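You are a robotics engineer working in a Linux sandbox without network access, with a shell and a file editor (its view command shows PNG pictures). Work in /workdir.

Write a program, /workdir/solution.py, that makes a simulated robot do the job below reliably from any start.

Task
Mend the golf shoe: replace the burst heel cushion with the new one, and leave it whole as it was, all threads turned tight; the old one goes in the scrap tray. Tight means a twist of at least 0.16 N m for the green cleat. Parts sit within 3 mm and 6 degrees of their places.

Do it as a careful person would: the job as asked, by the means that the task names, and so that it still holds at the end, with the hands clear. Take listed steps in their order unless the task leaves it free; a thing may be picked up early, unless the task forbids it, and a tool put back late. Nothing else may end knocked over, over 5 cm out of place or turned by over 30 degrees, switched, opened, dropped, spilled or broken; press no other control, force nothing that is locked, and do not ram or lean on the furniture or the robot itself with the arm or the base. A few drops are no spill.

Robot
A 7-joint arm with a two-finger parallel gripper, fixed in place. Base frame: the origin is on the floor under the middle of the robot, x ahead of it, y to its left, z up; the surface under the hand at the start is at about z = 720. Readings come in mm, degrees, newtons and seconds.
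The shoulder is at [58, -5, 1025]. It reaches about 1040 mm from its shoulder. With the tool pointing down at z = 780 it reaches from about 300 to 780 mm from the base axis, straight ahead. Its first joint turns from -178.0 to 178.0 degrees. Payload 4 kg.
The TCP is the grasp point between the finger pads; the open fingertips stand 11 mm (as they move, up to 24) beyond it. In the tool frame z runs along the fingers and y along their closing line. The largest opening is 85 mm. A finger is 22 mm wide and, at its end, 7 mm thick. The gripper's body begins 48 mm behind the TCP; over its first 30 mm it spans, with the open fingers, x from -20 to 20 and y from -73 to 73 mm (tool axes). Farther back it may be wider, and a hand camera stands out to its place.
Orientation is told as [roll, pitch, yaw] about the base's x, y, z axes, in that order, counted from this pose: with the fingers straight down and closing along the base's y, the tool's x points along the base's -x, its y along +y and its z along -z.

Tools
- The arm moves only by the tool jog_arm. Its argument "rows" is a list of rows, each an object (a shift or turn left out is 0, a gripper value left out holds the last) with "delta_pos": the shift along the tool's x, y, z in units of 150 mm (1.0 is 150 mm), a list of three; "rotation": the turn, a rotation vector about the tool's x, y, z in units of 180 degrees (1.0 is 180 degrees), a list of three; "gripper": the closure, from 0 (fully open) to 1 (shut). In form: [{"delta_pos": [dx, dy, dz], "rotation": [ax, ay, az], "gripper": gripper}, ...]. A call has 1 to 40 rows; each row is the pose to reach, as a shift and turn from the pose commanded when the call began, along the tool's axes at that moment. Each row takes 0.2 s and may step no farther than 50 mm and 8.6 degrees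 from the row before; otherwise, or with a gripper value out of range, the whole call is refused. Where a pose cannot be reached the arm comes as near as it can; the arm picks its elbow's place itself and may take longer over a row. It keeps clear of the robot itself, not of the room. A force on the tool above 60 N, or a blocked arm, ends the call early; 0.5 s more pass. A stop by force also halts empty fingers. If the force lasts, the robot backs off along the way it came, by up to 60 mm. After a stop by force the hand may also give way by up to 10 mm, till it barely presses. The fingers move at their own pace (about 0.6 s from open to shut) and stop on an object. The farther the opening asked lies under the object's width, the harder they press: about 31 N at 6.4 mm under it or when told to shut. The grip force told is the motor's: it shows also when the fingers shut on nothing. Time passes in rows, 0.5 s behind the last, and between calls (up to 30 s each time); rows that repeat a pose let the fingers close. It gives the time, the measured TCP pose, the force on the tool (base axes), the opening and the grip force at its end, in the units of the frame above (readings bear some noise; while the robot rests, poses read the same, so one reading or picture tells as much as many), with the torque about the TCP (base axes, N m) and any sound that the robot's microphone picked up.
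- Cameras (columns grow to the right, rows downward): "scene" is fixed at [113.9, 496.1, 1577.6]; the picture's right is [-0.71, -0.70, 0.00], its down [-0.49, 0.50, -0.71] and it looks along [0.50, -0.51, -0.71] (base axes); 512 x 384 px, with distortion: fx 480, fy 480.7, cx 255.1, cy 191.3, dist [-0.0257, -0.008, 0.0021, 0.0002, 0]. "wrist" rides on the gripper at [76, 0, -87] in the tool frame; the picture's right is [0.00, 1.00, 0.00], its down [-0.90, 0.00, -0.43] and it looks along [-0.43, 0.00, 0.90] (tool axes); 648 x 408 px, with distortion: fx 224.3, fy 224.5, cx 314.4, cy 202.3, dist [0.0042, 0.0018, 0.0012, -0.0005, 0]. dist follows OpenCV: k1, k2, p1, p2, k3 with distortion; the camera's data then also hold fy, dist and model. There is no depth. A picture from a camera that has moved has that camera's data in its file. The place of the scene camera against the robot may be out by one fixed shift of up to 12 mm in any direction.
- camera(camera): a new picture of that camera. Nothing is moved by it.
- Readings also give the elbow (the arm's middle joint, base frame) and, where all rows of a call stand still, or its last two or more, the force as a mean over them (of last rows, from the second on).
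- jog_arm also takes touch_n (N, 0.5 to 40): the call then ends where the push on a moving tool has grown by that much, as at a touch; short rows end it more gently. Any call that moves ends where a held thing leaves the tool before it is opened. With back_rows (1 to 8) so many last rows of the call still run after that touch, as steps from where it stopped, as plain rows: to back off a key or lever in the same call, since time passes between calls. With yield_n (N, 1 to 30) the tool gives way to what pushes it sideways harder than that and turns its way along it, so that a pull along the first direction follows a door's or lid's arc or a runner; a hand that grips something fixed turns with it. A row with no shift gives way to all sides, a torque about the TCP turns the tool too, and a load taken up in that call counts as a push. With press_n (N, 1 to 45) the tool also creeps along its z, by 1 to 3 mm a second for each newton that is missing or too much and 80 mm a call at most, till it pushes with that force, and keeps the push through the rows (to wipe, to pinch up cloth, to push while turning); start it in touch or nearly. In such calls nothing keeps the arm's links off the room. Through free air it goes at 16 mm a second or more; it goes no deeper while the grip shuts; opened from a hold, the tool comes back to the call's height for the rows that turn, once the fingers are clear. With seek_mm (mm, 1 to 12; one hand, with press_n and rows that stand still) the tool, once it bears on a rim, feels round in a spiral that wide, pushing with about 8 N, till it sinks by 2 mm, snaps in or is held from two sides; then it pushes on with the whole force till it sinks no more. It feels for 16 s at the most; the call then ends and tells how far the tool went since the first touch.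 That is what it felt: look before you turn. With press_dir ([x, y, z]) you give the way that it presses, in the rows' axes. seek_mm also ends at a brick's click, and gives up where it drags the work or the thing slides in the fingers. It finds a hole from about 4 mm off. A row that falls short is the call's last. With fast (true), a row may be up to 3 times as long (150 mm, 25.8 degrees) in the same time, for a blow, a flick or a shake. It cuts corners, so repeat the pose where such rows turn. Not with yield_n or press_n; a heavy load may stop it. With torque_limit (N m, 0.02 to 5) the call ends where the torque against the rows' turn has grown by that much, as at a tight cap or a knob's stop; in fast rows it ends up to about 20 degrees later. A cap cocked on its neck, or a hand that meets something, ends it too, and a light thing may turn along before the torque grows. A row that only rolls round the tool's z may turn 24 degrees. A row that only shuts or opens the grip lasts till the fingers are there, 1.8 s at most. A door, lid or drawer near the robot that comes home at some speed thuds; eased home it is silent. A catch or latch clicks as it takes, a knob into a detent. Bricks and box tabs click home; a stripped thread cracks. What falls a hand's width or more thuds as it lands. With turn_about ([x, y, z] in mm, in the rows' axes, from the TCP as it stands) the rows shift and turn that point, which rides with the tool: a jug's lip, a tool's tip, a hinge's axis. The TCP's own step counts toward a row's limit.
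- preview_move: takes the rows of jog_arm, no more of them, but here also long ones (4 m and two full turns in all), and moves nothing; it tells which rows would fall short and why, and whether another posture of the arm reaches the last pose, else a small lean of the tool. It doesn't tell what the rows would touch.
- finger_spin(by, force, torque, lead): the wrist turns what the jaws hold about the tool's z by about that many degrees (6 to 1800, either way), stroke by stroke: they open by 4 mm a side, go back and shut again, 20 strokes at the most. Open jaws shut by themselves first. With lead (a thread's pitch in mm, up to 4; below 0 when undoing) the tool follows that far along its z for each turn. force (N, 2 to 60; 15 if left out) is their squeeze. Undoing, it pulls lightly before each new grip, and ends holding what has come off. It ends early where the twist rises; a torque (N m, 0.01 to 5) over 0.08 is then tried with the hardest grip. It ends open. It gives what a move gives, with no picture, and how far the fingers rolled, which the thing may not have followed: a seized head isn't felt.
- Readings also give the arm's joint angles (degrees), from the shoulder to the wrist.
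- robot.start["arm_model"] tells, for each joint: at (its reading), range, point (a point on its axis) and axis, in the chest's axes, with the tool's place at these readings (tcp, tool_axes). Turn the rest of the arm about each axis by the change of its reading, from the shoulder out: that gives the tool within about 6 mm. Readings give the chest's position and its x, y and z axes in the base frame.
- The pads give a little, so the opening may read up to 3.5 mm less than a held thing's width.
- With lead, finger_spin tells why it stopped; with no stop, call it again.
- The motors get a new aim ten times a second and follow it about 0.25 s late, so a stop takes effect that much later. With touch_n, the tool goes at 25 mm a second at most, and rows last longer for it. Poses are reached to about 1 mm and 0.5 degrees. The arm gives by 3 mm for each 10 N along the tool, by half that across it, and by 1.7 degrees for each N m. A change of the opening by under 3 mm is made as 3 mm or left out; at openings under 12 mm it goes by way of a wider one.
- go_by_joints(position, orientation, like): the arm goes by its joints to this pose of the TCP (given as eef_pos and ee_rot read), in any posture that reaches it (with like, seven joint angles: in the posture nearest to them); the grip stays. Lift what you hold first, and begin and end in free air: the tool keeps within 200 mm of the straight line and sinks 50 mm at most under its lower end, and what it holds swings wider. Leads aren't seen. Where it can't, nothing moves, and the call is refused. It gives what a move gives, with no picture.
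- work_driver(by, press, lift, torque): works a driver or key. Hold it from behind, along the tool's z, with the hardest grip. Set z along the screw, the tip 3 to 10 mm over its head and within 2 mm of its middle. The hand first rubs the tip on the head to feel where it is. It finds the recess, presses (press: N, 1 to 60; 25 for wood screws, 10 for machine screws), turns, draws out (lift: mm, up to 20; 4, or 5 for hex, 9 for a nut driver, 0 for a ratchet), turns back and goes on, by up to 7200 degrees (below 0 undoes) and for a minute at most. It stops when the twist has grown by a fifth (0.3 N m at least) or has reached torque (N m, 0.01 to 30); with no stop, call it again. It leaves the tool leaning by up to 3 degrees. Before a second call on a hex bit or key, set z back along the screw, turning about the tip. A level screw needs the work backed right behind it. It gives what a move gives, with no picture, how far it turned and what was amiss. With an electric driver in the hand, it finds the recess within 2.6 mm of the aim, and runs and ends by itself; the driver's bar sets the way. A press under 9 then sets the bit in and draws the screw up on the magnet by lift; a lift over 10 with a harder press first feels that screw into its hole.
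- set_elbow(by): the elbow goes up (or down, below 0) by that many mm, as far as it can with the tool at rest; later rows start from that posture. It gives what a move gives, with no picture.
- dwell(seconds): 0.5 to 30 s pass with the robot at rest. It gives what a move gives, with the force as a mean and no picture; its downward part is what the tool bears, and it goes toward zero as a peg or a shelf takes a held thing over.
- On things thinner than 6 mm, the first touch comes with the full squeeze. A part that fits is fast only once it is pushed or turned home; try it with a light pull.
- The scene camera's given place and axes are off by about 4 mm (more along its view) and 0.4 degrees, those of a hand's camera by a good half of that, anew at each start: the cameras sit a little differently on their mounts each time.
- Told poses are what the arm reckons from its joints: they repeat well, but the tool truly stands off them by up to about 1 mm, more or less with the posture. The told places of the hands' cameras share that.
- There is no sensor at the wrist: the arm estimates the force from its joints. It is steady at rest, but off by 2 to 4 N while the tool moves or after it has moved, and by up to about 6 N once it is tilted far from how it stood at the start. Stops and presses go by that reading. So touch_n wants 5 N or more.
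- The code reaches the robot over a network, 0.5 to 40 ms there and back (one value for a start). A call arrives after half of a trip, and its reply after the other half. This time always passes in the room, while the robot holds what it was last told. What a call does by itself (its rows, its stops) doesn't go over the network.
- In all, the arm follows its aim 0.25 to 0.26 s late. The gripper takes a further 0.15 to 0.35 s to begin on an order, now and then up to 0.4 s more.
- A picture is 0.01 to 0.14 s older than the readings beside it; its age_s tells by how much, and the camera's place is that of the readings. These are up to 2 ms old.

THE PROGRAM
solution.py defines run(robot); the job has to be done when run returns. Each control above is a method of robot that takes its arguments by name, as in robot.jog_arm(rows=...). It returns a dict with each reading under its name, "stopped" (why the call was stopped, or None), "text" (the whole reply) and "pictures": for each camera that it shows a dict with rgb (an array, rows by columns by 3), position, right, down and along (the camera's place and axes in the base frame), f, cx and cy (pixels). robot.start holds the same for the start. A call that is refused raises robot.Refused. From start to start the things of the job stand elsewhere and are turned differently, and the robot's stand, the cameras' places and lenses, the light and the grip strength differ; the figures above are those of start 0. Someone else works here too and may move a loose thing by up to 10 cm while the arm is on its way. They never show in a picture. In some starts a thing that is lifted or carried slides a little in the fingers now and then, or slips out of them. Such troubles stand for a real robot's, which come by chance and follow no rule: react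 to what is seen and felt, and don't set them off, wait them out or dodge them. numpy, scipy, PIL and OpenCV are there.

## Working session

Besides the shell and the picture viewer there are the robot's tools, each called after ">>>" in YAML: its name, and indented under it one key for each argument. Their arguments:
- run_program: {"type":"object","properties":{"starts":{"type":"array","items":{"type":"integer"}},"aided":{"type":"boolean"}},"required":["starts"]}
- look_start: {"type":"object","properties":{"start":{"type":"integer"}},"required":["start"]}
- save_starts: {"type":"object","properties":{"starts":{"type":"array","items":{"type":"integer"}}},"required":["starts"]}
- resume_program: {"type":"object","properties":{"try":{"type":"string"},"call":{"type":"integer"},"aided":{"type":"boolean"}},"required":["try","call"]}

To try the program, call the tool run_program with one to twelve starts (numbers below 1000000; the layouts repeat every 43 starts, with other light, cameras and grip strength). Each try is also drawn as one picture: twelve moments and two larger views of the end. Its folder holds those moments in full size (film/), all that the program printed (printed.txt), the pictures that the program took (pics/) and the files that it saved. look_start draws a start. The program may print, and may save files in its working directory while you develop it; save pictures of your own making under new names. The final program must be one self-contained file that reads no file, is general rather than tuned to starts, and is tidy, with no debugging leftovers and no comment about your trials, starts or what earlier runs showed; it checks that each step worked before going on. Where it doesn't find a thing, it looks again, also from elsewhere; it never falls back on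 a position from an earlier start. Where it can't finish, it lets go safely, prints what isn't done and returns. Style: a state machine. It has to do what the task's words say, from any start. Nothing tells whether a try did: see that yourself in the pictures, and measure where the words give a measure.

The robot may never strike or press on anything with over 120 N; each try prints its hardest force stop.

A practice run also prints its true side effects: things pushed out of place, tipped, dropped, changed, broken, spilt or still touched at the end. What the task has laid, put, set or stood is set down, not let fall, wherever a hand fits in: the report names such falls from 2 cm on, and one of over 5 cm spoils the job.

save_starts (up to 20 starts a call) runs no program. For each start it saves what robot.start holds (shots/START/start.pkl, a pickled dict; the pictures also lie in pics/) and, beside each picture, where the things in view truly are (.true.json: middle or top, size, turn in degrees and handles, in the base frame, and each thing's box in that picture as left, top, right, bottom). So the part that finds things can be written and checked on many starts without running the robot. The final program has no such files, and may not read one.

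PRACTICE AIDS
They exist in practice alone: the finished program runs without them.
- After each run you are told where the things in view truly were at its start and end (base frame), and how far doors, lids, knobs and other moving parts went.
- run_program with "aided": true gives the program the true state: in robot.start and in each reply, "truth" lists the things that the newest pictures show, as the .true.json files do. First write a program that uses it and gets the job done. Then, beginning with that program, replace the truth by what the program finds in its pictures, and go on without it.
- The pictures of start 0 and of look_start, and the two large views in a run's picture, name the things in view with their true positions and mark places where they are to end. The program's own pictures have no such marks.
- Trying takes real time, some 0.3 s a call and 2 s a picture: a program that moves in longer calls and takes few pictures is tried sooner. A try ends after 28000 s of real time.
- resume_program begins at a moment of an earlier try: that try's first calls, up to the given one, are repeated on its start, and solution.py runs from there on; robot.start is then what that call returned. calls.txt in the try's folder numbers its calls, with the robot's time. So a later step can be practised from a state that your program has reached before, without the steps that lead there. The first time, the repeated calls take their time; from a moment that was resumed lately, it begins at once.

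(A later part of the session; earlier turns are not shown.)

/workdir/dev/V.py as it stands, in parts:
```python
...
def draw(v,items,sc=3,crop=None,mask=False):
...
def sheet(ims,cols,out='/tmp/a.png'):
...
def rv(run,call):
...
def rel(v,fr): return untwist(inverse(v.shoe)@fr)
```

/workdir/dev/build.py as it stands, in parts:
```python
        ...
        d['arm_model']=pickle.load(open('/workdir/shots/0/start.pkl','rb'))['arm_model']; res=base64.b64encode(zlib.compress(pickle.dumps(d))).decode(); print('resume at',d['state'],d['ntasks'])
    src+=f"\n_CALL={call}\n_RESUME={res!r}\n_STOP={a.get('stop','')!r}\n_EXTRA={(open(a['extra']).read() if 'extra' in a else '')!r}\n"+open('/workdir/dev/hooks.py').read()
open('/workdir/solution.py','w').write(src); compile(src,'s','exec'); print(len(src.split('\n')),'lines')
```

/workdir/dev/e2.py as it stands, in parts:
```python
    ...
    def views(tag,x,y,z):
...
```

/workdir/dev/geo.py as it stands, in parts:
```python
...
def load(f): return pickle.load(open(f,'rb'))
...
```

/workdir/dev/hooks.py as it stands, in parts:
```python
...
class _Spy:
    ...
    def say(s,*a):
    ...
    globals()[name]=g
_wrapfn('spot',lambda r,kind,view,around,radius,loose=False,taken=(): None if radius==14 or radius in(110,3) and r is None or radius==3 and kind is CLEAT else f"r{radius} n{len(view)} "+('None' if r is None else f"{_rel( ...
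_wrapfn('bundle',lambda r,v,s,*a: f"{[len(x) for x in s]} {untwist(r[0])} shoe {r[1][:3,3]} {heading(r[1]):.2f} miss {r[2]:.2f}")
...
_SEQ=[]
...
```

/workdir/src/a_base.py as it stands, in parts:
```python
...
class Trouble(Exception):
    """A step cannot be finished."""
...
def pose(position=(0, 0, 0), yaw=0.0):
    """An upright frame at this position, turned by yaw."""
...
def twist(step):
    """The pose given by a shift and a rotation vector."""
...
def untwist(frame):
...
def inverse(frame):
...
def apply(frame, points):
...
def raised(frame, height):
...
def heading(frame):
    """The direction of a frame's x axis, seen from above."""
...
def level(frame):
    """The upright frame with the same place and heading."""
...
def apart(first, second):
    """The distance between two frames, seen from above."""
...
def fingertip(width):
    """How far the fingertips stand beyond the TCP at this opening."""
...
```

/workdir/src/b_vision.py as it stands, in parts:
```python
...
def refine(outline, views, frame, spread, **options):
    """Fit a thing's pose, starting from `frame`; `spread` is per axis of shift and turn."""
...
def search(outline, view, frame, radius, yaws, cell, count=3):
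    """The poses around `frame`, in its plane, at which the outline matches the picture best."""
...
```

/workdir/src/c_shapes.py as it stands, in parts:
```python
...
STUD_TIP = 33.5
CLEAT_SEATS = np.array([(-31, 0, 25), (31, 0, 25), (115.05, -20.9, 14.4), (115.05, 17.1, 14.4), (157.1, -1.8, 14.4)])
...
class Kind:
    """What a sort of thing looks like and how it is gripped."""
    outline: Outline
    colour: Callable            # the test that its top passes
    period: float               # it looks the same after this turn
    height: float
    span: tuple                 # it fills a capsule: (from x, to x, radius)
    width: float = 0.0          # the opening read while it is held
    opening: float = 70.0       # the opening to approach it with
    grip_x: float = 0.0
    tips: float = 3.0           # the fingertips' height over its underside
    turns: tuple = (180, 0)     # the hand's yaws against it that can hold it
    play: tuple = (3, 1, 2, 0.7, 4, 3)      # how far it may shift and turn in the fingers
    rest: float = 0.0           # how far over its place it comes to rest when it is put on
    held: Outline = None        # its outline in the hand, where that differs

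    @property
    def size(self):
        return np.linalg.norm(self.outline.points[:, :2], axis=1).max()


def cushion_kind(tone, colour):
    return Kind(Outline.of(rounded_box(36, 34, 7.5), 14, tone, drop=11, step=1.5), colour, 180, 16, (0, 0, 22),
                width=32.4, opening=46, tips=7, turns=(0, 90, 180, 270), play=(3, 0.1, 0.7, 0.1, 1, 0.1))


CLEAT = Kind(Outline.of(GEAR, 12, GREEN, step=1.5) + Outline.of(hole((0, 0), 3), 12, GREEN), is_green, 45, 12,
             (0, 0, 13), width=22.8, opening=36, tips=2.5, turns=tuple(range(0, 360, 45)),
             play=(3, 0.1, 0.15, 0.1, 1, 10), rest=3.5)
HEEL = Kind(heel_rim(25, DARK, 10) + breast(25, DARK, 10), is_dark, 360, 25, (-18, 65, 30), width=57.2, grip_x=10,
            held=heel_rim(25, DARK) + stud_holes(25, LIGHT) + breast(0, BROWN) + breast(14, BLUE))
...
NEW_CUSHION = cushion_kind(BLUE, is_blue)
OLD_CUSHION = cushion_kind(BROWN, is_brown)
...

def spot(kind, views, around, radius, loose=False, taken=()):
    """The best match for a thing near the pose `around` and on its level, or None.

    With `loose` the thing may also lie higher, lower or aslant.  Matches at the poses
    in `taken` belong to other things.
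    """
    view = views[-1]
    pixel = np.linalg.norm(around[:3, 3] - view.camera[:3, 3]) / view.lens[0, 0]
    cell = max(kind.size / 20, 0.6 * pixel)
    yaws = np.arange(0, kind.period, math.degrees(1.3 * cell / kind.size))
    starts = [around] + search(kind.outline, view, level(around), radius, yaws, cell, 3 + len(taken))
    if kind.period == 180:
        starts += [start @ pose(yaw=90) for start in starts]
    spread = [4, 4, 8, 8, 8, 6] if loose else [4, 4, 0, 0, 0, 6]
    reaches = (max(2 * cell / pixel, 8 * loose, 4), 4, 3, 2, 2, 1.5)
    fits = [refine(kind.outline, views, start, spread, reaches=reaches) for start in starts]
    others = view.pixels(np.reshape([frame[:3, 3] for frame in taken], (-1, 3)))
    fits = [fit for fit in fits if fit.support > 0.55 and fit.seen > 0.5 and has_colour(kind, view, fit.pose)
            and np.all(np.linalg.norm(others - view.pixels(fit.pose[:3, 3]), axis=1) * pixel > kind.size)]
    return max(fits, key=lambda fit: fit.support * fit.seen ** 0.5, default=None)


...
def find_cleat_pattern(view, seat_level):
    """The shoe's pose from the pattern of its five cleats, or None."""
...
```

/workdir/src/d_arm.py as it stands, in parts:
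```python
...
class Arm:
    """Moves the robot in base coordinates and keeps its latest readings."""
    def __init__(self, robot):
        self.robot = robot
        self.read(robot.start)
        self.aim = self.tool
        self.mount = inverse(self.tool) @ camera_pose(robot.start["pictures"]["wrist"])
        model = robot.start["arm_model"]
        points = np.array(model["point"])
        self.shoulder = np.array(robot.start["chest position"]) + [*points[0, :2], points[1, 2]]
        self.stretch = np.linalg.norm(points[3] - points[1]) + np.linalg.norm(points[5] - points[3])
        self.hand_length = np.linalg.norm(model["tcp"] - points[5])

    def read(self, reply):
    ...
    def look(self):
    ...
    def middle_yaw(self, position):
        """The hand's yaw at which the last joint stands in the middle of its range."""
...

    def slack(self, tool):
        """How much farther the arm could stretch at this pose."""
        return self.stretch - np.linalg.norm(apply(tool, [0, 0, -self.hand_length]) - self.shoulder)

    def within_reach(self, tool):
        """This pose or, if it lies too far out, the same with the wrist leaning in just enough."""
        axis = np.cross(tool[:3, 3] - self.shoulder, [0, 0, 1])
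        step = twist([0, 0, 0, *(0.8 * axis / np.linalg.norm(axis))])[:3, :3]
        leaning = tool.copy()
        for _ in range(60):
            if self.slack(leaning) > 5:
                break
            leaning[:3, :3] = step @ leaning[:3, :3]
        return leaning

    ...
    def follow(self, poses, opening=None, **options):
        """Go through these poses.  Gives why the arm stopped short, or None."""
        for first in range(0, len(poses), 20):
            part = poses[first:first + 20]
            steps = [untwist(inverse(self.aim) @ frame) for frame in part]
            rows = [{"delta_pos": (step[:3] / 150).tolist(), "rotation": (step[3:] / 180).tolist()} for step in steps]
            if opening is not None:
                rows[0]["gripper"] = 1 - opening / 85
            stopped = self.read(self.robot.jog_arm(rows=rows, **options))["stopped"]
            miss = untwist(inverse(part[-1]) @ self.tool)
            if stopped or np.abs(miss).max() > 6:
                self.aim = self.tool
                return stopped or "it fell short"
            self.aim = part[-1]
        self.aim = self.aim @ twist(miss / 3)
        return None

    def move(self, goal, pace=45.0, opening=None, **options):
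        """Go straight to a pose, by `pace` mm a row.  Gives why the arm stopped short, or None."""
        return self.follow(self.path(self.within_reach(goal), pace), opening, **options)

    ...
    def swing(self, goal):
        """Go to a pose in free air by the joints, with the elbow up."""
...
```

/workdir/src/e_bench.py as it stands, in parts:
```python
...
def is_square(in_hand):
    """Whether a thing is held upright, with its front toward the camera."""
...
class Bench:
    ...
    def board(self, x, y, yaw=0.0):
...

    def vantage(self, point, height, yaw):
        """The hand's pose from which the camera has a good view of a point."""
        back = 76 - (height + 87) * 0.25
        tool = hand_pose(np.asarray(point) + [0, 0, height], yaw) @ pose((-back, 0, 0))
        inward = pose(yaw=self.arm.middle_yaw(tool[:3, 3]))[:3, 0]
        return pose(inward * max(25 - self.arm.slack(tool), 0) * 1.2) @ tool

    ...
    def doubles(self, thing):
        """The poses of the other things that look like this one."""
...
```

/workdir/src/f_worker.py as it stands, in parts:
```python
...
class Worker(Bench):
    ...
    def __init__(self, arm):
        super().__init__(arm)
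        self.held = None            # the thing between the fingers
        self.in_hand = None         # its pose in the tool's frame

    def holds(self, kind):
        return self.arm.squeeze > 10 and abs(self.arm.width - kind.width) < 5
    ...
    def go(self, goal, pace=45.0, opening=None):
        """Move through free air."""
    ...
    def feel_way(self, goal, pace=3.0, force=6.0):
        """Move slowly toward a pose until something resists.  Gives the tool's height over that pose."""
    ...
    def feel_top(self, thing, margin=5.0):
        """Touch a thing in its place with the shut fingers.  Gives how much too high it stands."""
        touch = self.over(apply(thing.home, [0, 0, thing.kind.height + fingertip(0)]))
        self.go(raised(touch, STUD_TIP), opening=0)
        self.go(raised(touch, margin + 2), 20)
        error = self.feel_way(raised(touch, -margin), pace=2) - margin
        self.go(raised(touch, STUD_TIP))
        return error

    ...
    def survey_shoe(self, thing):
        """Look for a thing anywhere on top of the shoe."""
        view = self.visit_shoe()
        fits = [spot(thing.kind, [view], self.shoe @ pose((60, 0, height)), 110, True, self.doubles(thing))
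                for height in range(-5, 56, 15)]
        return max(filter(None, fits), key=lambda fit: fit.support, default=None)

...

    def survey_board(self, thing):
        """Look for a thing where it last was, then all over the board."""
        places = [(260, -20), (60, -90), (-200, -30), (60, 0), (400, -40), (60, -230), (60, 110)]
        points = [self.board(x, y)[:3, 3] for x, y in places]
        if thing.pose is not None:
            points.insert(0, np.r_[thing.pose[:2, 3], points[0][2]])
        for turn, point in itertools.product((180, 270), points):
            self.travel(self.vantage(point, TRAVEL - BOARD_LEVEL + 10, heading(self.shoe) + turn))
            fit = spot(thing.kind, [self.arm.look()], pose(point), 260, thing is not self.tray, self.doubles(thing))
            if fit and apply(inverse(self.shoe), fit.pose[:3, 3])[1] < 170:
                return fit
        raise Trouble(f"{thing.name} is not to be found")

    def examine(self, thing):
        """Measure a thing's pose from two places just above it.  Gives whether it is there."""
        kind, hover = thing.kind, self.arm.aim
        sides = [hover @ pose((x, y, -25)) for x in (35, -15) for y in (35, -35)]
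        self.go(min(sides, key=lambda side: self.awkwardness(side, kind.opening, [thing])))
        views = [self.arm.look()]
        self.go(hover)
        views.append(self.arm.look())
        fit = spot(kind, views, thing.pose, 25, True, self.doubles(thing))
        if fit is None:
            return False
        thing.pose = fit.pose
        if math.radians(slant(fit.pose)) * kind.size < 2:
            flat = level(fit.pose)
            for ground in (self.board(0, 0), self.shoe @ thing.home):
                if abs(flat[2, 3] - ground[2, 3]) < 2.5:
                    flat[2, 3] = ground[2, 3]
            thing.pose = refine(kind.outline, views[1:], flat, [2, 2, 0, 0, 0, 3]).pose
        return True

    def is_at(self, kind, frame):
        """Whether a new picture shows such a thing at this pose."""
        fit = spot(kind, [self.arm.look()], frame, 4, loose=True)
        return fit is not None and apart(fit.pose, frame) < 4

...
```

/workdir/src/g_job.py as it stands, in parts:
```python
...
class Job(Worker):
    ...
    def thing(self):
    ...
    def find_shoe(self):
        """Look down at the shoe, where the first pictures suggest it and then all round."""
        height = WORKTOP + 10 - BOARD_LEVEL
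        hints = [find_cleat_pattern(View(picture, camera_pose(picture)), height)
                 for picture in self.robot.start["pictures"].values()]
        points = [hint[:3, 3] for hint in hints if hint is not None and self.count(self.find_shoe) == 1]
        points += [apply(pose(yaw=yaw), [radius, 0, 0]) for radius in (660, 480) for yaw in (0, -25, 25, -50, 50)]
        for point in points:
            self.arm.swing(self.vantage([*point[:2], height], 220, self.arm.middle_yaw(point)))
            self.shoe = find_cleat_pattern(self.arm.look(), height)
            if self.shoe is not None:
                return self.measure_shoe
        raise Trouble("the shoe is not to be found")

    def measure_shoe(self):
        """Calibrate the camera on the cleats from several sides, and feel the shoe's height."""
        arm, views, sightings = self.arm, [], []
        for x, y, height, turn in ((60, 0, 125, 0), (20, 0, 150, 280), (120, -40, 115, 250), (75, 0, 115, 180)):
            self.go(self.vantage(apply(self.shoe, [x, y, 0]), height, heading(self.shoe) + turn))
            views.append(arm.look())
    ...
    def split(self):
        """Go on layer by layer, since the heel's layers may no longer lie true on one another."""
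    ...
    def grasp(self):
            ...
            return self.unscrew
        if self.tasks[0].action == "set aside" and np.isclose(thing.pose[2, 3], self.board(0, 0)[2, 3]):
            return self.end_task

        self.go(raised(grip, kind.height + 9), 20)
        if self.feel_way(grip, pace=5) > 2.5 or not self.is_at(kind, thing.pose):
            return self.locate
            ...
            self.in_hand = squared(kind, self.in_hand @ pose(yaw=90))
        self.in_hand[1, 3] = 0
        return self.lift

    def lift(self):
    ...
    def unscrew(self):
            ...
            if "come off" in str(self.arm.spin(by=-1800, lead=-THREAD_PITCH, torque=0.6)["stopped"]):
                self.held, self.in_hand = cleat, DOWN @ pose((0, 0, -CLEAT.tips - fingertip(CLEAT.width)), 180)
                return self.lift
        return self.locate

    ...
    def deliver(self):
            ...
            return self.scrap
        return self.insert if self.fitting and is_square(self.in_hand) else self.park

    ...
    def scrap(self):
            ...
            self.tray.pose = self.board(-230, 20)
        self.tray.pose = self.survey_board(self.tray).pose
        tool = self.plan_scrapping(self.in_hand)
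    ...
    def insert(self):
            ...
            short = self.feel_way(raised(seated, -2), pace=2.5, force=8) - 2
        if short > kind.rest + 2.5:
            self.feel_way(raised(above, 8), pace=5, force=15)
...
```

```bash
cd /workdir; cat > /tmp/s6.py <<'E'
exec(open('dev/V.py').read())
v=rv('017_start31',2); w=rv('017_start31',4)
p=find_cleat_pattern(v,861); print(p[:3,3],heading(p)); p2=find_cleat_pattern(w,861); print(p2[:3,3],heading(p2))
sheet([draw(v,[],sc=1),draw(w,[(CLEAT.outline,w.shoe@pose(s)) for s in CLEAT_SEATS],sc=1)],2)
E
python3 /tmp/s6.py; grep -B12 -A3 "== locate the new cushion" runs/017_start2/log.txt | sed 's/  */ /g' | grep -v " T " | cut -c1-160 | tail -14;  grep -B8 -A0 "== locate the burst" runs/017_start4/log.txt | sed 's/  */ /g' | cut -c1-160; grep -A22 "== recover" runs/017_start7/log.txt | sed 's/  */ /g' | cut -c1-160 | grep -v picture;  grep -B3 -A8 "== recover" runs/017_start17/log.txt | sed 's/  */ /g' | cut -c1-260
```

```text
[ 676.  -195.8  844.2] -89.20133851949042
[ 681.16 -186.7   860.36] -90.48698343355257
--
118 359s jog 7 [ 725.3 -101.3 805.5] [-0.1 0.1 35.7] F [-1.3 0. 1.1] w 46.4 0.0 q37 20 -127 
119 360s jog 2 [ 717.9 -150.9 830.5] [-0.1 0. 35.6] F [0.8 0. 0.2] w 46.4 0.0 q37 21 -123 
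120 picture
121 361s jog 2 [ 724.5 -101.7 804.6] [-0.2 0.2 35.6] F [-0.3 -0.5 0.7] w 46.4 0.0 q37 21 -127 
122 picture
 spot r25 n2 [ 268.12 40.99 -126.01 -12.14 -23.09 -52.91] sup 0.96 seen 0.84
123 362s jog 1 [ 723.8 -103.7 790.6] [-0.1 0.1 36.1] F [0.1 0.2 0.7] w 46.4 0.0 q37 20 -126 
124 364s jog 6 {'touch_n': 6.0} [ 723.6 -103.5 764.5] [-0.1 0.1 36.1] F [-0.1 -0.2 1.3] w 46.4 0.0 q37 20 -126 
125 picture
 spot r4 n1 [ 266.3 43.4 -131.23 2.39 1.08 35.62] sup 0.91 seen 1.00
126 366s jog 1 [ 725. -104. 770.1] [-0.1 -0.3 36.2] F [-1. -0.3 5.1] w 0.0 31.6 q37 20 -126 
127 367s jog 1 [ 725. -104.5 769.6] [ 0. -0.2 36.2] F [-0.4 0.6 -0.3] w 46.4 0.0 q37 20 -126 
== locate the new cushion (call 127, real 951)
80 301s jog 2 [682.9 165.6 931.4] [-0.2 0.1 89.8] F [1.8 1.7 1. ] w 46.4 0.0 q37 23 -96 
81 302s jog 2 [648.8 130. 954.9] [-0.2 0.1 89.8] F [ 0.4 -0.3 -0.2] w 46.4 0.1 q37 24 -93 
82 picture
83 303s jog 2 [683.1 165.2 931.2] [-0.2 0.2 89.8] F [ 1.1 -0.4 1.8] w 46.4 0.1 q37 23 -96 
84 picture
 spot r25 n2 [ 0.11 -0.31 -5.71 0.08 0.5 -0.1 ] sup 0.91 seen 0.85
85 305s jog 2 [683.1 164.8 911.3] [ 0.1 -0.2 89.8] F [ 0.6 -0.6 -2.7] w 46.4 0.1 q37 23 -96 
86 306s jog 6 {'touch_n': 6.0} [683.2 164.3 897. ] [ 0.1 -0.2 89.8] F [-0.8 -0.1 0.9] w 46.4 0.0 q37 23 -96 stopped in row 5: TOUCH
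== locate the burst cushion (call 86, real 856)
== recover the new cushion (call 139, real 917)
140 384s jog 1 [504. 452.7 966.5] [ -2.6 30.2 -91.2] F [-0.9 2.8 2.4] w 46.4 0.1 q37 -44 46 
141 386s jog 3 [ 504.4 452.7 1012.3] [ -2.6 30.2 -91.2] F [-2. 1.9 3.5] w 46.4 0.0 q37 -45 45 
== locate the new cushion (call 141, real 919)
 T new cushion [-250.9 -138.1 -122.3] -88.0 0
 T orange heel wedge [ 79.1 -128.7 -123.2] -90.0 0
 T grey shank plate [ 100.1 -128.6 -110.2] -90.0 0
 T black heel tread [ 79.1 -128.7 -109.2] -90.0 0
 T green cleat [114.6 -20.6 21.8] -90.0 0
 T green cleat [114.5 17.4 21.8] -90.0 0
 T green cleat [156.5 -1.4 21.8] -90.0 0
 T green cleat [ -51.9 -129.3 -124.3] 89.0 0
 T green cleat [ -3.9 -129.1 -124.3] 90.0 0
 T burst heel cushion [-237.6 26. -118.3] -15.0 0
 T scrap tray [-235.6 24. -118.3] -90.0 0
 T golf shoe [ 63.5 0.2 -47.2] -90.0 0
142 390s jog 20 [582.6 277.7 984.1] [ -0.9 11.7 160.6] F [-2.1 2.2 0.9] w 85.2 0.0 q37 1 -54 
143 393s jog 13 [632.9 164.1 965.2] [-0.1 0.2 89.9] F [-1.3 2.4 2.9] w 85.2 0.1 q37 15 -100 
144 394s jog 1 [632.8 164.2 965.5] [ 0. 0.2 89.9] F [-2.1 2.9 1.1] w 85.2 0.0 q37 15 -100 
 watch_shoe True [633.11 214.27 860.25] -90.23
146 397s jog 8 [503.8 451.8 975.9] [-0.2 0.4 89.9] F [-1.8 1.9 1.3] w 85.2 0.1 q37 15 -131 
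63 280s jog 1 [683.5 255.5 882.9] [-0.1 -0.1 90.1] F [-0.7 1.1 0.1] w 57.1 42.8 q37 24 -104 
== lift the heel's three layers (call 63, real 779)
64 283s jog 9 {'touch_n': 15} [684.3 254.8 920.7] [-0.1 0.1 90. ] F [-0.1 0.8 3.7] w 0.0 18.4 q37 24 -105 stopped in row 9: the held thing left the tool; the commanded pose is now the measured one
== recover the heel's three layers (call 64, real 785)
65 284s jog 1 [684.1 255. 920.5] [-0.1 0.1 90. ] F [0. 0.1 3.8] w 70.4 0.1 q37 24 -105 
66 285s jog 3 [683.9 254.5 966.3] [-0.1 0. 90. ] F [ 0.6 -0.3 1.9] w 70.4 0.1 q37 24 -107 
== locate the heel's three layers (call 66, real 788)
 T new cushion [ 234.6 -6.9 -122.3] 68.0 0
 T orange heel wedge [-0.5 0.5 7.7] -90.0 0
 T grey shank plate [20.5 0.6 20.7] -90.0 0
 T black heel tread [-0.5 0.5 21.7] -91.0 0
 T green cleat [114.7 -20.7 21.7] -90.0 0
```

View /tmp/a.png

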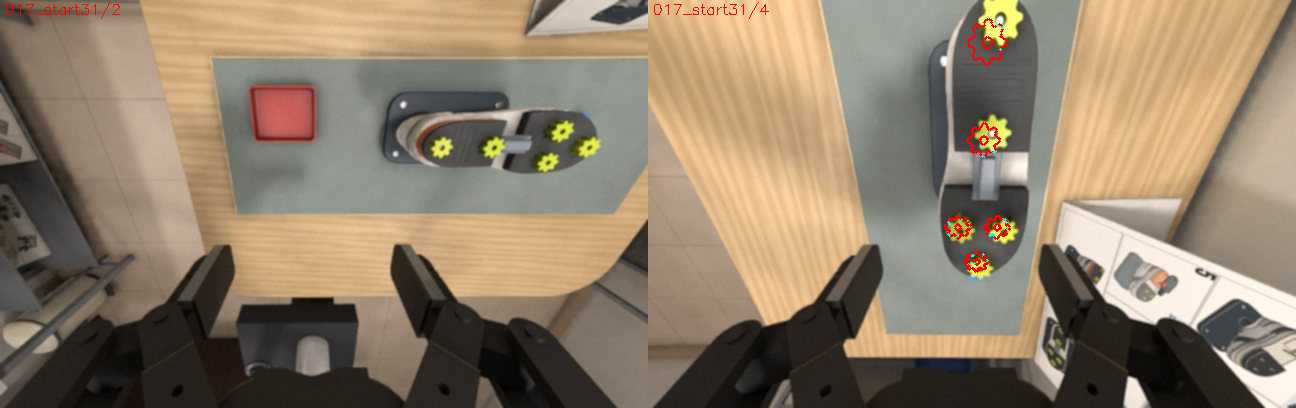

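```bash
cd /workdir; python3 - <<'E'
def sub(p,*pairs):
    s=open(p).read()
    for a,b in zip(pairs[::2],pairs[1::2]):
        assert a in s,(p,a); s=s.replace(a,b)
    open(p,'w').write(s)
def between(p,a,b,new):
    s=open(p).read(); i=s.index(a); j=s.index(b,i); open(p,'w').write(s[:i]+new+s[j:])
sub('src/c_shapes.py','''def spot(kind, views, around, radius, loose=False, taken=()):
    """The best match for a thing near the pose `around` and on its level, or None.

    With `loose` the thing may also lie higher, lower or aslant.  Matches at the poses
    in `taken` belong to other things.
    """''','''# How a thing may lie: on a known level, upright on any level, or also aslant.
LEVEL, UPRIGHT, ASLANT = (4, 4, 0, 0, 0, 6), (4, 4, 8, 0, 0, 6), (4, 4, 8, 8, 8, 6)


def spot(kind, views, around, radius, spread=LEVEL, taken=()):
    """The best match for a thing near the pose `around`, or None.

    Matches at the poses in `taken` belong to other things.
    """''',
'''    spread = [4, 4, 8, 8, 8, 6] if loose else [4, 4, 0, 0, 0, 6]
    reaches = (max(2 * cell / pixel, 8 * loose, 4), 4, 3, 2, 2, 1.5)''','''    reaches = (max(2 * cell / pixel, spread[2], 4), 4, 3, 2, 2, 1.5)''',
'rest=3.5)','rest=2, doubt=5.5)',
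'play=(3, 0.1, 0.7, 0.1, 1, 0.1))','play=(3, 0.1, 0.7, 0.1, 1, 0.1), doubt=5.5)',
'''    held: Outline = None ''','''    doubt: float = 2.0          # by how much its height may be misjudged in pictures
    held: Outline = None ''')
sub('src/f_worker.py','110, True, self','110, ASLANT, self',
'260, thing is not self.tray, self','260, spread, self',
'def survey_board(self, thing):','def survey_board(self, thing, spread=ASLANT):',
'frame, 4, loose=True)','frame, 4, ASLANT)',
'''        self.go(raised(touch, margin + 2), 20)
        error = self.feel_way(raised(touch, -margin), pace=2) - margin
        self.go(raised(touch, STUD_TIP))
        return error''','''        errors = []
        for _ in range(2):
            self.go(raised(touch, margin + 2), 20)
            errors.append(self.feel_way(raised(touch, -margin), pace=2) - margin)
        self.go(raised(touch, STUD_TIP))
        return min(errors)''',
'''        self.in_hand = None         # its pose in the tool's frame
''','''        self.in_hand = None         # its pose in the tool's frame
        self.sure_grip = False      # it was taken from lying flat on the board, so that pose can be trusted
''')
between('src/f_worker.py','        fit = spot(kind, views, thing.pose, 25','    def is_at','''        upright = spot(kind, views, level(thing.pose), 25, UPRIGHT, self.doubles(thing))
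        aslant = spot(kind, views, thing.pose, 25, ASLANT, self.doubles(thing))
        if aslant and (upright is None or upright.support < min(aslant.support - 0.1, 0.7)):
            thing.pose = aslant.pose
        elif upright:
            for ground in (self.board(0, 0), self.shoe @ thing.home):
                if abs(upright.pose[2, 3] - ground[2, 3]) < kind.doubt:
                    upright.pose[2, 3] = ground[2, 3]
            thing.pose = refine(kind.outline, views[1:], upright.pose, LEVEL).pose
        return bool(upright or aslant)

''')
sub('src/e_bench.py','''    def vantage(''','''    def on_board(self, frame):
        return abs(frame[2, 3] - self.board(0, 0)[2, 3]) < 0.1

    def vantage(''')
sub('src/g_job.py','self.survey_board(self.tray)','self.survey_board(self.tray, LEVEL)',
'np.isclose(thing.pose[2, 3], self.board(0, 0)[2, 3])','self.on_board(thing.pose)',
'self.feel_way(grip, pace=5) > 2.5','self.feel_way(grip, pace=5) > 3.5',
'''        self.in_hand[1, 3] = 0
''','''        self.in_hand[1, 3] = 0
        self.sure_grip = self.on_board(thing.pose) and is_square(self.in_hand)
''',
'''fingertip(CLEAT.width)), 180)
''','''fingertip(CLEAT.width)), 180)
                self.sure_grip = False
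''',
'self.fitting and is_square(self.in_hand)','self.fitting and self.sure_grip')
between('src/g_job.py','        points = [hint','    def measure_shoe','''        points = [hint[:3, 3] for hint in hints if hint is not None]
        points += [apply(pose(yaw=yaw), [radius, 0, 0]) for radius in (660, 480) for yaw in (0, -25, 25, -50, 50)]
        for point in points:
            for _ in range(3):
                self.arm.swing(self.vantage([*point[:2], height], 200, self.arm.middle_yaw(point)))
                self.shoe = find_cleat_pattern(self.arm.look(), height)
                if self.shoe is None:
                    break
                last, point = point, apply(self.shoe, [60, 0, 0])
                if np.linalg.norm((point - last)[:2]) < 40:
                    return self.measure_shoe
        raise Trouble("the shoe is not to be found")

''')
sub('src/d_arm.py','''        self.stretch = np.linalg.norm(points[3] - points[1]) + np.linalg.norm(points[5] - points[3])
''','''        self.upper_arm = np.linalg.norm(points[3] - points[1])
        self.forearm = np.linalg.norm(points[5] - points[3])
''')
between('src/d_arm.py','    def slack','    def within_reach','''    def slack(self, tool):
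        """How far the wrist could move out from this pose before the elbow is straight or the wrist fully bent."""
        wrist = apply(tool, [0, 0, -self.hand_length]) - self.shoulder
        span = np.linalg.norm(wrist)
        fold = math.acos(min((self.forearm ** 2 + span ** 2 - self.upper_arm ** 2) / (2 * self.forearm * span), 1))
        slope = math.asin(wrist[2] / span) - fold
        forearm = np.r_[math.cos(slope) * wrist[:2] / np.linalg.norm(wrist[:2]), math.sin(slope)]
        bend = math.acos(np.clip(forearm @ tool[:3, 2], -1, 1))
        return min(self.upper_arm + self.forearm - span, self.hand_length * (math.radians(108) - bend))

''')
between('src/d_arm.py','            stopped = self.read(self.robot.jog_arm','    def move(','''            reply = self.read(self.robot.jog_arm(rows=rows, **options))
            if reply["stopped"] or "out of reach" in reply["text"]:
                self.aim = self.tool
                return reply["stopped"] or "out of reach"
            self.aim = part[-1]
        miss = untwist(inverse(self.aim) @ self.tool)
        self.aim = self.tool if np.abs(miss).max() > 3 else self.aim @ twist(miss / 3)
        return None

''')
sub('dev/hooks.py',"loose=False,taken=()","spread=LEVEL,taken=()",'f"r{radius} n{len(view)} "','f"r{radius} n{len(view)} {\'LUA\'[(LEVEL,UPRIGHT,ASLANT).index(spread)]} "')
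E
grep -h "out of reach" runs/01[67]_*/log.txt | sed 's/.*out of reach/out of reach/' | cut -c1-200 | sort | uniq -c | sort -rn | head -20
cat > /tmp/s5.py <<'E'
exec(open('dev/V.py').read())
import re
K={'rear heel cleat':CLEAT,'front heel cleat':CLEAT,"heel's":HEEL,'burst':OLD_CUSHION,'new cush':NEW_CUSHION}
res={}; shorts={}
for run in sorted(glob.glob('runs/017_*')):
    run=run[5:]; L=open(f'runs/{run}/log.txt').read().split('\n'); kind=None; pics=[]; ins=None
    for l in L:
        if l.startswith('=='):
            kind=None; pics=[]; ins=None
            if l.startswith('== grasp'): kind=[v for k,v in K.items() if k in l][0]; nm=[k for k in K if k in l][0]
            if l.startswith('== insert'): ins=[k for k in K if k in l][0]
        m=re.match(r'(\d+) picture',l)
        if m: pics.append(int(m[1]))
        if ins and 'see_hold' in l: ih=np.array(re.search(r'\[(.*?)\]',l)[1].split(),float)
        if ins and "'touch_n': 8" in l:
            z=float(re.search(r'\} \[(.*?)\]',l)[1].split()[2]); v=rv(run,pics[-1])
            shorts.setdefault(ins[-5:],[]).append(round(z+ih[2]-v.shoe[2,3]-{'cleat':25,"eel's":0,' cush':-5}[ins[-5:]],1))
        m=re.search(r'spot r(\d+) n2 \[(.*?)\]',l)
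        if m and kind:
            x=np.array(m[2].split(),float); vs=[rv(run,c) for c in pics[-2:]]; v=vs[1]; fr=v.shoe@twist(x)
            lev=min((-131,0 if kind is HEEL else -5),key=lambda z:abs(z-x[2]))
            f=spot(kind,vs,pose([*fr[:2,3],v.shoe[2,3]+lev],heading(fr)),25,UPRIGHT)
            res.setdefault(('cleat' if kind is CLEAT else nm,lev),[]).append((rel(v,f.pose)[2]-lev,f.support) if f else (99,0))
for k in sorted(res):
    a=np.array(res[k]); print(k,len(a),'z',np.percentile(a[:,0],[0,10,50,90,100]).round(1),'sup',np.percentile(a[:,1],[0,10,50]))
for k in shorts: print(k,sorted(map(float,shorts[k])))
E
python3 /tmp/s5.py
```

```text
      4 out of reach, approached as far as the arm can: row 18 (row 18: joint 6 at its end (1 is at the shoulder); short by 4.0 mm and 2.0 degrees)
      2 out of reach, approached as far as the arm can: row 7 (row 7: joint 4 at its end (1 is at the shoulder); short by 6.0 mm and 3.0 degrees)
      2 out of reach, approached as far as the arm can: row 6 (row 6: joint 4 at its end (1 is at the shoulder); short by 7.0 mm and 4.0 degrees)
      2 out of reach, approached as far as the arm can: row 5 (row 5: joint 4 at its end (1 is at the shoulder); short by 9.0 mm and 5.0 degrees)
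      1 out of reach, approached as far as the arm can: row 9 (row 9: joint 4 at its end (1 is at the shoulder); short by 22.0 mm and 1.0 degrees)
      1 out of reach, approached as far as the arm can: row 8 (row 8: joint 4 at its end (1 is at the shoulder); short by 11.0 mm and 8.0 degrees)
      1 out of reach, approached as far as the arm can: row 8 (row 8: joint 4 at its end (1 is at the shoulder); short by 10.0 mm and 7.0 degrees)
      1 out of reach, approached as far as the arm can: row 7 (row 7: joint 4 at its end (1 is at the shoulder); short by 7.0 mm and 3.0 degrees)
      1 out of reach, approached as far as the arm can: row 7 (row 7: joint 4 at its end (1 is at the shoulder); short by 6.0 mm and 4.0 degrees)
      1 out of reach, approached as far as the arm can: row 7 (row 7: joint 4 at its end (1 is at the shoulder); short by 12.0 mm and 7.0 degrees)
      1 out of reach, approached as far as the arm can: row 7 (row 7: joint 4 at its end (1 is at the shoulder); short by 11.0 mm and 8.0 degrees)
      1 out of reach, approached as far as the arm can: row 6 (row 6: joint 4 at its end (1 is at the shoulder); short by 8.0 mm and 6.0 degrees)
      1 out of reach, approached as far as the arm can: row 6 (row 6: joint 4 at its end (1 is at the shoulder); short by 7.0 mm and 3.0 degrees)
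      1 out of reach, approached as far as the arm can: row 6 (row 6: joint 4 at its end (1 is at the shoulder); short by 13.0 mm and 7.0 degrees)
      1 out of reach, approached as far as the arm can: row 6 (row 6: joint 4 at its end (1 is at the shoulder); short by 12.0 mm and 7.0 degrees)
      1 out of reach, approached as far as the arm can: row 6 (row 6: joint 4 at its end (1 is at the shoulder); short by 12.0 mm and 5.0 degrees)
      1 out of reach, approached as far as the arm can: row 5 (row 5: joint 6 at its end (1 is at the shoulder); short by 24.0 mm and 0.0 degrees)
      1 out of reach, approached as far as the arm can: row 5 (row 5: joint 4 at its end (1 is at the shoulder); short by 7.0 mm and 7.0 degrees)
      1 out of reach, approached as far as the arm can: row 5 (row 5: joint 4 at its end (1 is at the shoulder); short by 7.0 mm and 3.0 degrees)
      1 out of reach, approached as far as the arm can: row 5 (row 5: joint 4 at its end (1 is at the shoulder); short by 6.0 mm and 3.0 degrees)
('burst', -5) 14 z [-7.6 -5.3 -0.3  0.2  0.7] sup [0.73 0.76 0.9 ]
('cleat', -131) 21 z [-2.4 -2.  -1.2 -0.5  0.9] sup [0.87 0.93 1.  ]
('cleat', -5) 2 z [22.3 29.9 60.6 91.3 99. ] sup [0.   0.07 0.34]
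("heel's", -131) 10 z [-0.9 -0.8 -0.6 -0.   0.5] sup [0.67 0.69 0.81]
("heel's", 0) 12 z [-0.7 -0.5 -0.3  0.3  1.8] sup [0.6  0.73 0.8 ]
('new cush', -131) 26 z [-1.3 -0.2  0.3  1.3  1.7] sup [0.67 0.69 0.85]
('new cush', -5) 2 z [-2.9 -2.8 -2.4 -2.1 -2. ] sup [0.7  0.71 0.72]
 cush [-1.3, -0.5, -0.4, -0.3, -0.2, -0.1, -0.1, 0.0, 0.1, 0.4, 0.4, 2.2, 2.3]
eel's [-0.3, -0.2, -0.2, -0.2, -0.0, -0.0, -0.0, 0.1, 0.2, 0.9]
cleat [0.2, 1.0, 1.1, 1.4, 2.0, 2.0, 2.3, 2.3, 2.3, 2.3, 2.4, 2.6, 2.7, 2.7, 2.7, 2.8, 2.9, 2.9, 3.1, 3.1, 3.2, 3.9, 5.8, 6.6, 7.7, 8.0]
```

```bash
cd /workdir; cat > dev/ed.py <<'E'
def sub(p,*pairs):
    p='/workdir/'+p; s=open(p).read()
    for a,b in zip(pairs[::2],pairs[1::2]):
        assert a in s,(p,a); s=s.replace(a,b)
    open(p,'w').write(s)
def between(p,a,b,new):
    p='/workdir/'+p; s=open(p).read(); i=s.index(a); j=s.index(b,i); open(p,'w').write(s[:i]+new+s[j:])
E
cat > dev/mkdrop.py <<'E'
"""mkdrop.py 'START:action/thing/where,...' ... -> dev/drop.py (staged drops, practice only)"""
import sys,glob,json
T={}
for a in sys.argv[1:]:
    s,plan=a.split(':')
    for f in glob.glob(f'/workdir/shots/{int(s)%43}/**/*.true.json',recursive=True):
        j=json.load(open(f)); j=j if isinstance(j,list) else j.get('things',j)
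        for t in j:
            if t['name']=='new cushion' and 'centre' in t: T[tuple(t['centre'][:2])]=[p.split('/') for p in plan.split(',') if p]
open('/workdir/dev/drop.py','w').write(f'_T={T!r}\n'+'''
_c=[t['centre'] for t in _JOB.robot.truth if t['name']=='new cushion' and 'centre' in t]
_PLAN=min(_T.items(),key=lambda kv:np.hypot(kv[0][0]-_c[0][0],kv[0][1]-_c[0][1]))[1] if _c else []
def _follow(self,poses,opening=None,_f=Arm.follow,**o):
    j=_JOB
    for p in _PLAN:
        if j.held and p[0] in j.tasks[0].action and p[1] in j.held.name and not o:
            for k,fr in enumerate(poses):
                x,y,z=apply(inverse(j.shoe),fr[:3,3]); w=p[2]; val=float(w[1:]); x0,y0,z0=apply(inverse(j.shoe),(poses[k-1] if k else self.aim)[:3,3])
                a,b={'y':(y0,y),'z':(z0,z),'x':(x0,x)}[w[0]]
                if (a-val)*(b-val)<0:
                    _PLAN.remove(p); mid=fr.copy(); mid[:3,3]+=(( poses[k-1] if k else self.aim)[:3,3]-fr[:3,3])*(b-val)/(b-a)
                    _f(self,poses[:k]+[mid]); j.robot.say('STAGED DROP',p,apply(inverse(j.shoe),mid[:3,3])); _SEQ.append('DROP')
                    return _f(self,[mid]+poses[k:],min(85,j.held.kind.opening+10))
    return _f(self,poses,opening,**o)
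Arm.follow=_follow
''')
print(len(T))
E
python3 - <<'E'
exec(open('/workdir/dev/ed.py').read())
between('src/f_worker.py','            for ground in (self.board(0, 0)','            thing.pose = refine','''            home, board = self.shoe @ thing.home, self.board(0, 0)
            if apart(upright.pose, home) < 4 and upright.pose[2, 3] < home[2, 3] + kind.doubt:
                upright.pose[2, 3] = home[2, 3]
            elif abs(upright.pose[2, 3] - board[2, 3]) < kind.doubt:
                upright.pose[2, 3] = board[2, 3]
''')
sub('src/c_shapes.py','rest=2,','rest=2.5,')
sub('src/g_job.py','kind.rest + 2.5','kind.rest + 2')
E
python3 dev/mkdrop.py "26:set/three/z-20,fit/front/y-60" "31:set/three/y-110,fit/new/z0,fit/rear/y-30" "28:set/three/y-70,scrap/burst/x-60,fit/front/z60" "33:set/three/z95,fit/new/y-50" "1:set/three/y-35,fit/front/y-45" "5:set/three/z-70,scrap/burst/z95,fit/rear/z-20" "8:fit/three/y-15,fit/front/y-15" "12:fit/three/z20,fit/rear/y-70" "13:fit/three/y-90,fit/front/z70" "16:fit/three/x30,fit/rear/y-50" "20:fit/three/y-55,fit/rear/z50" "22:unscrew/rear/y-40,unscrew/front/z95,scrap/burst/x-120,fit/new/y-20"; python3 dev/build.py extra=dev/drop.py "stop=name=='begin_task' and n<=4"
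```

```text
12
1414 lines
```

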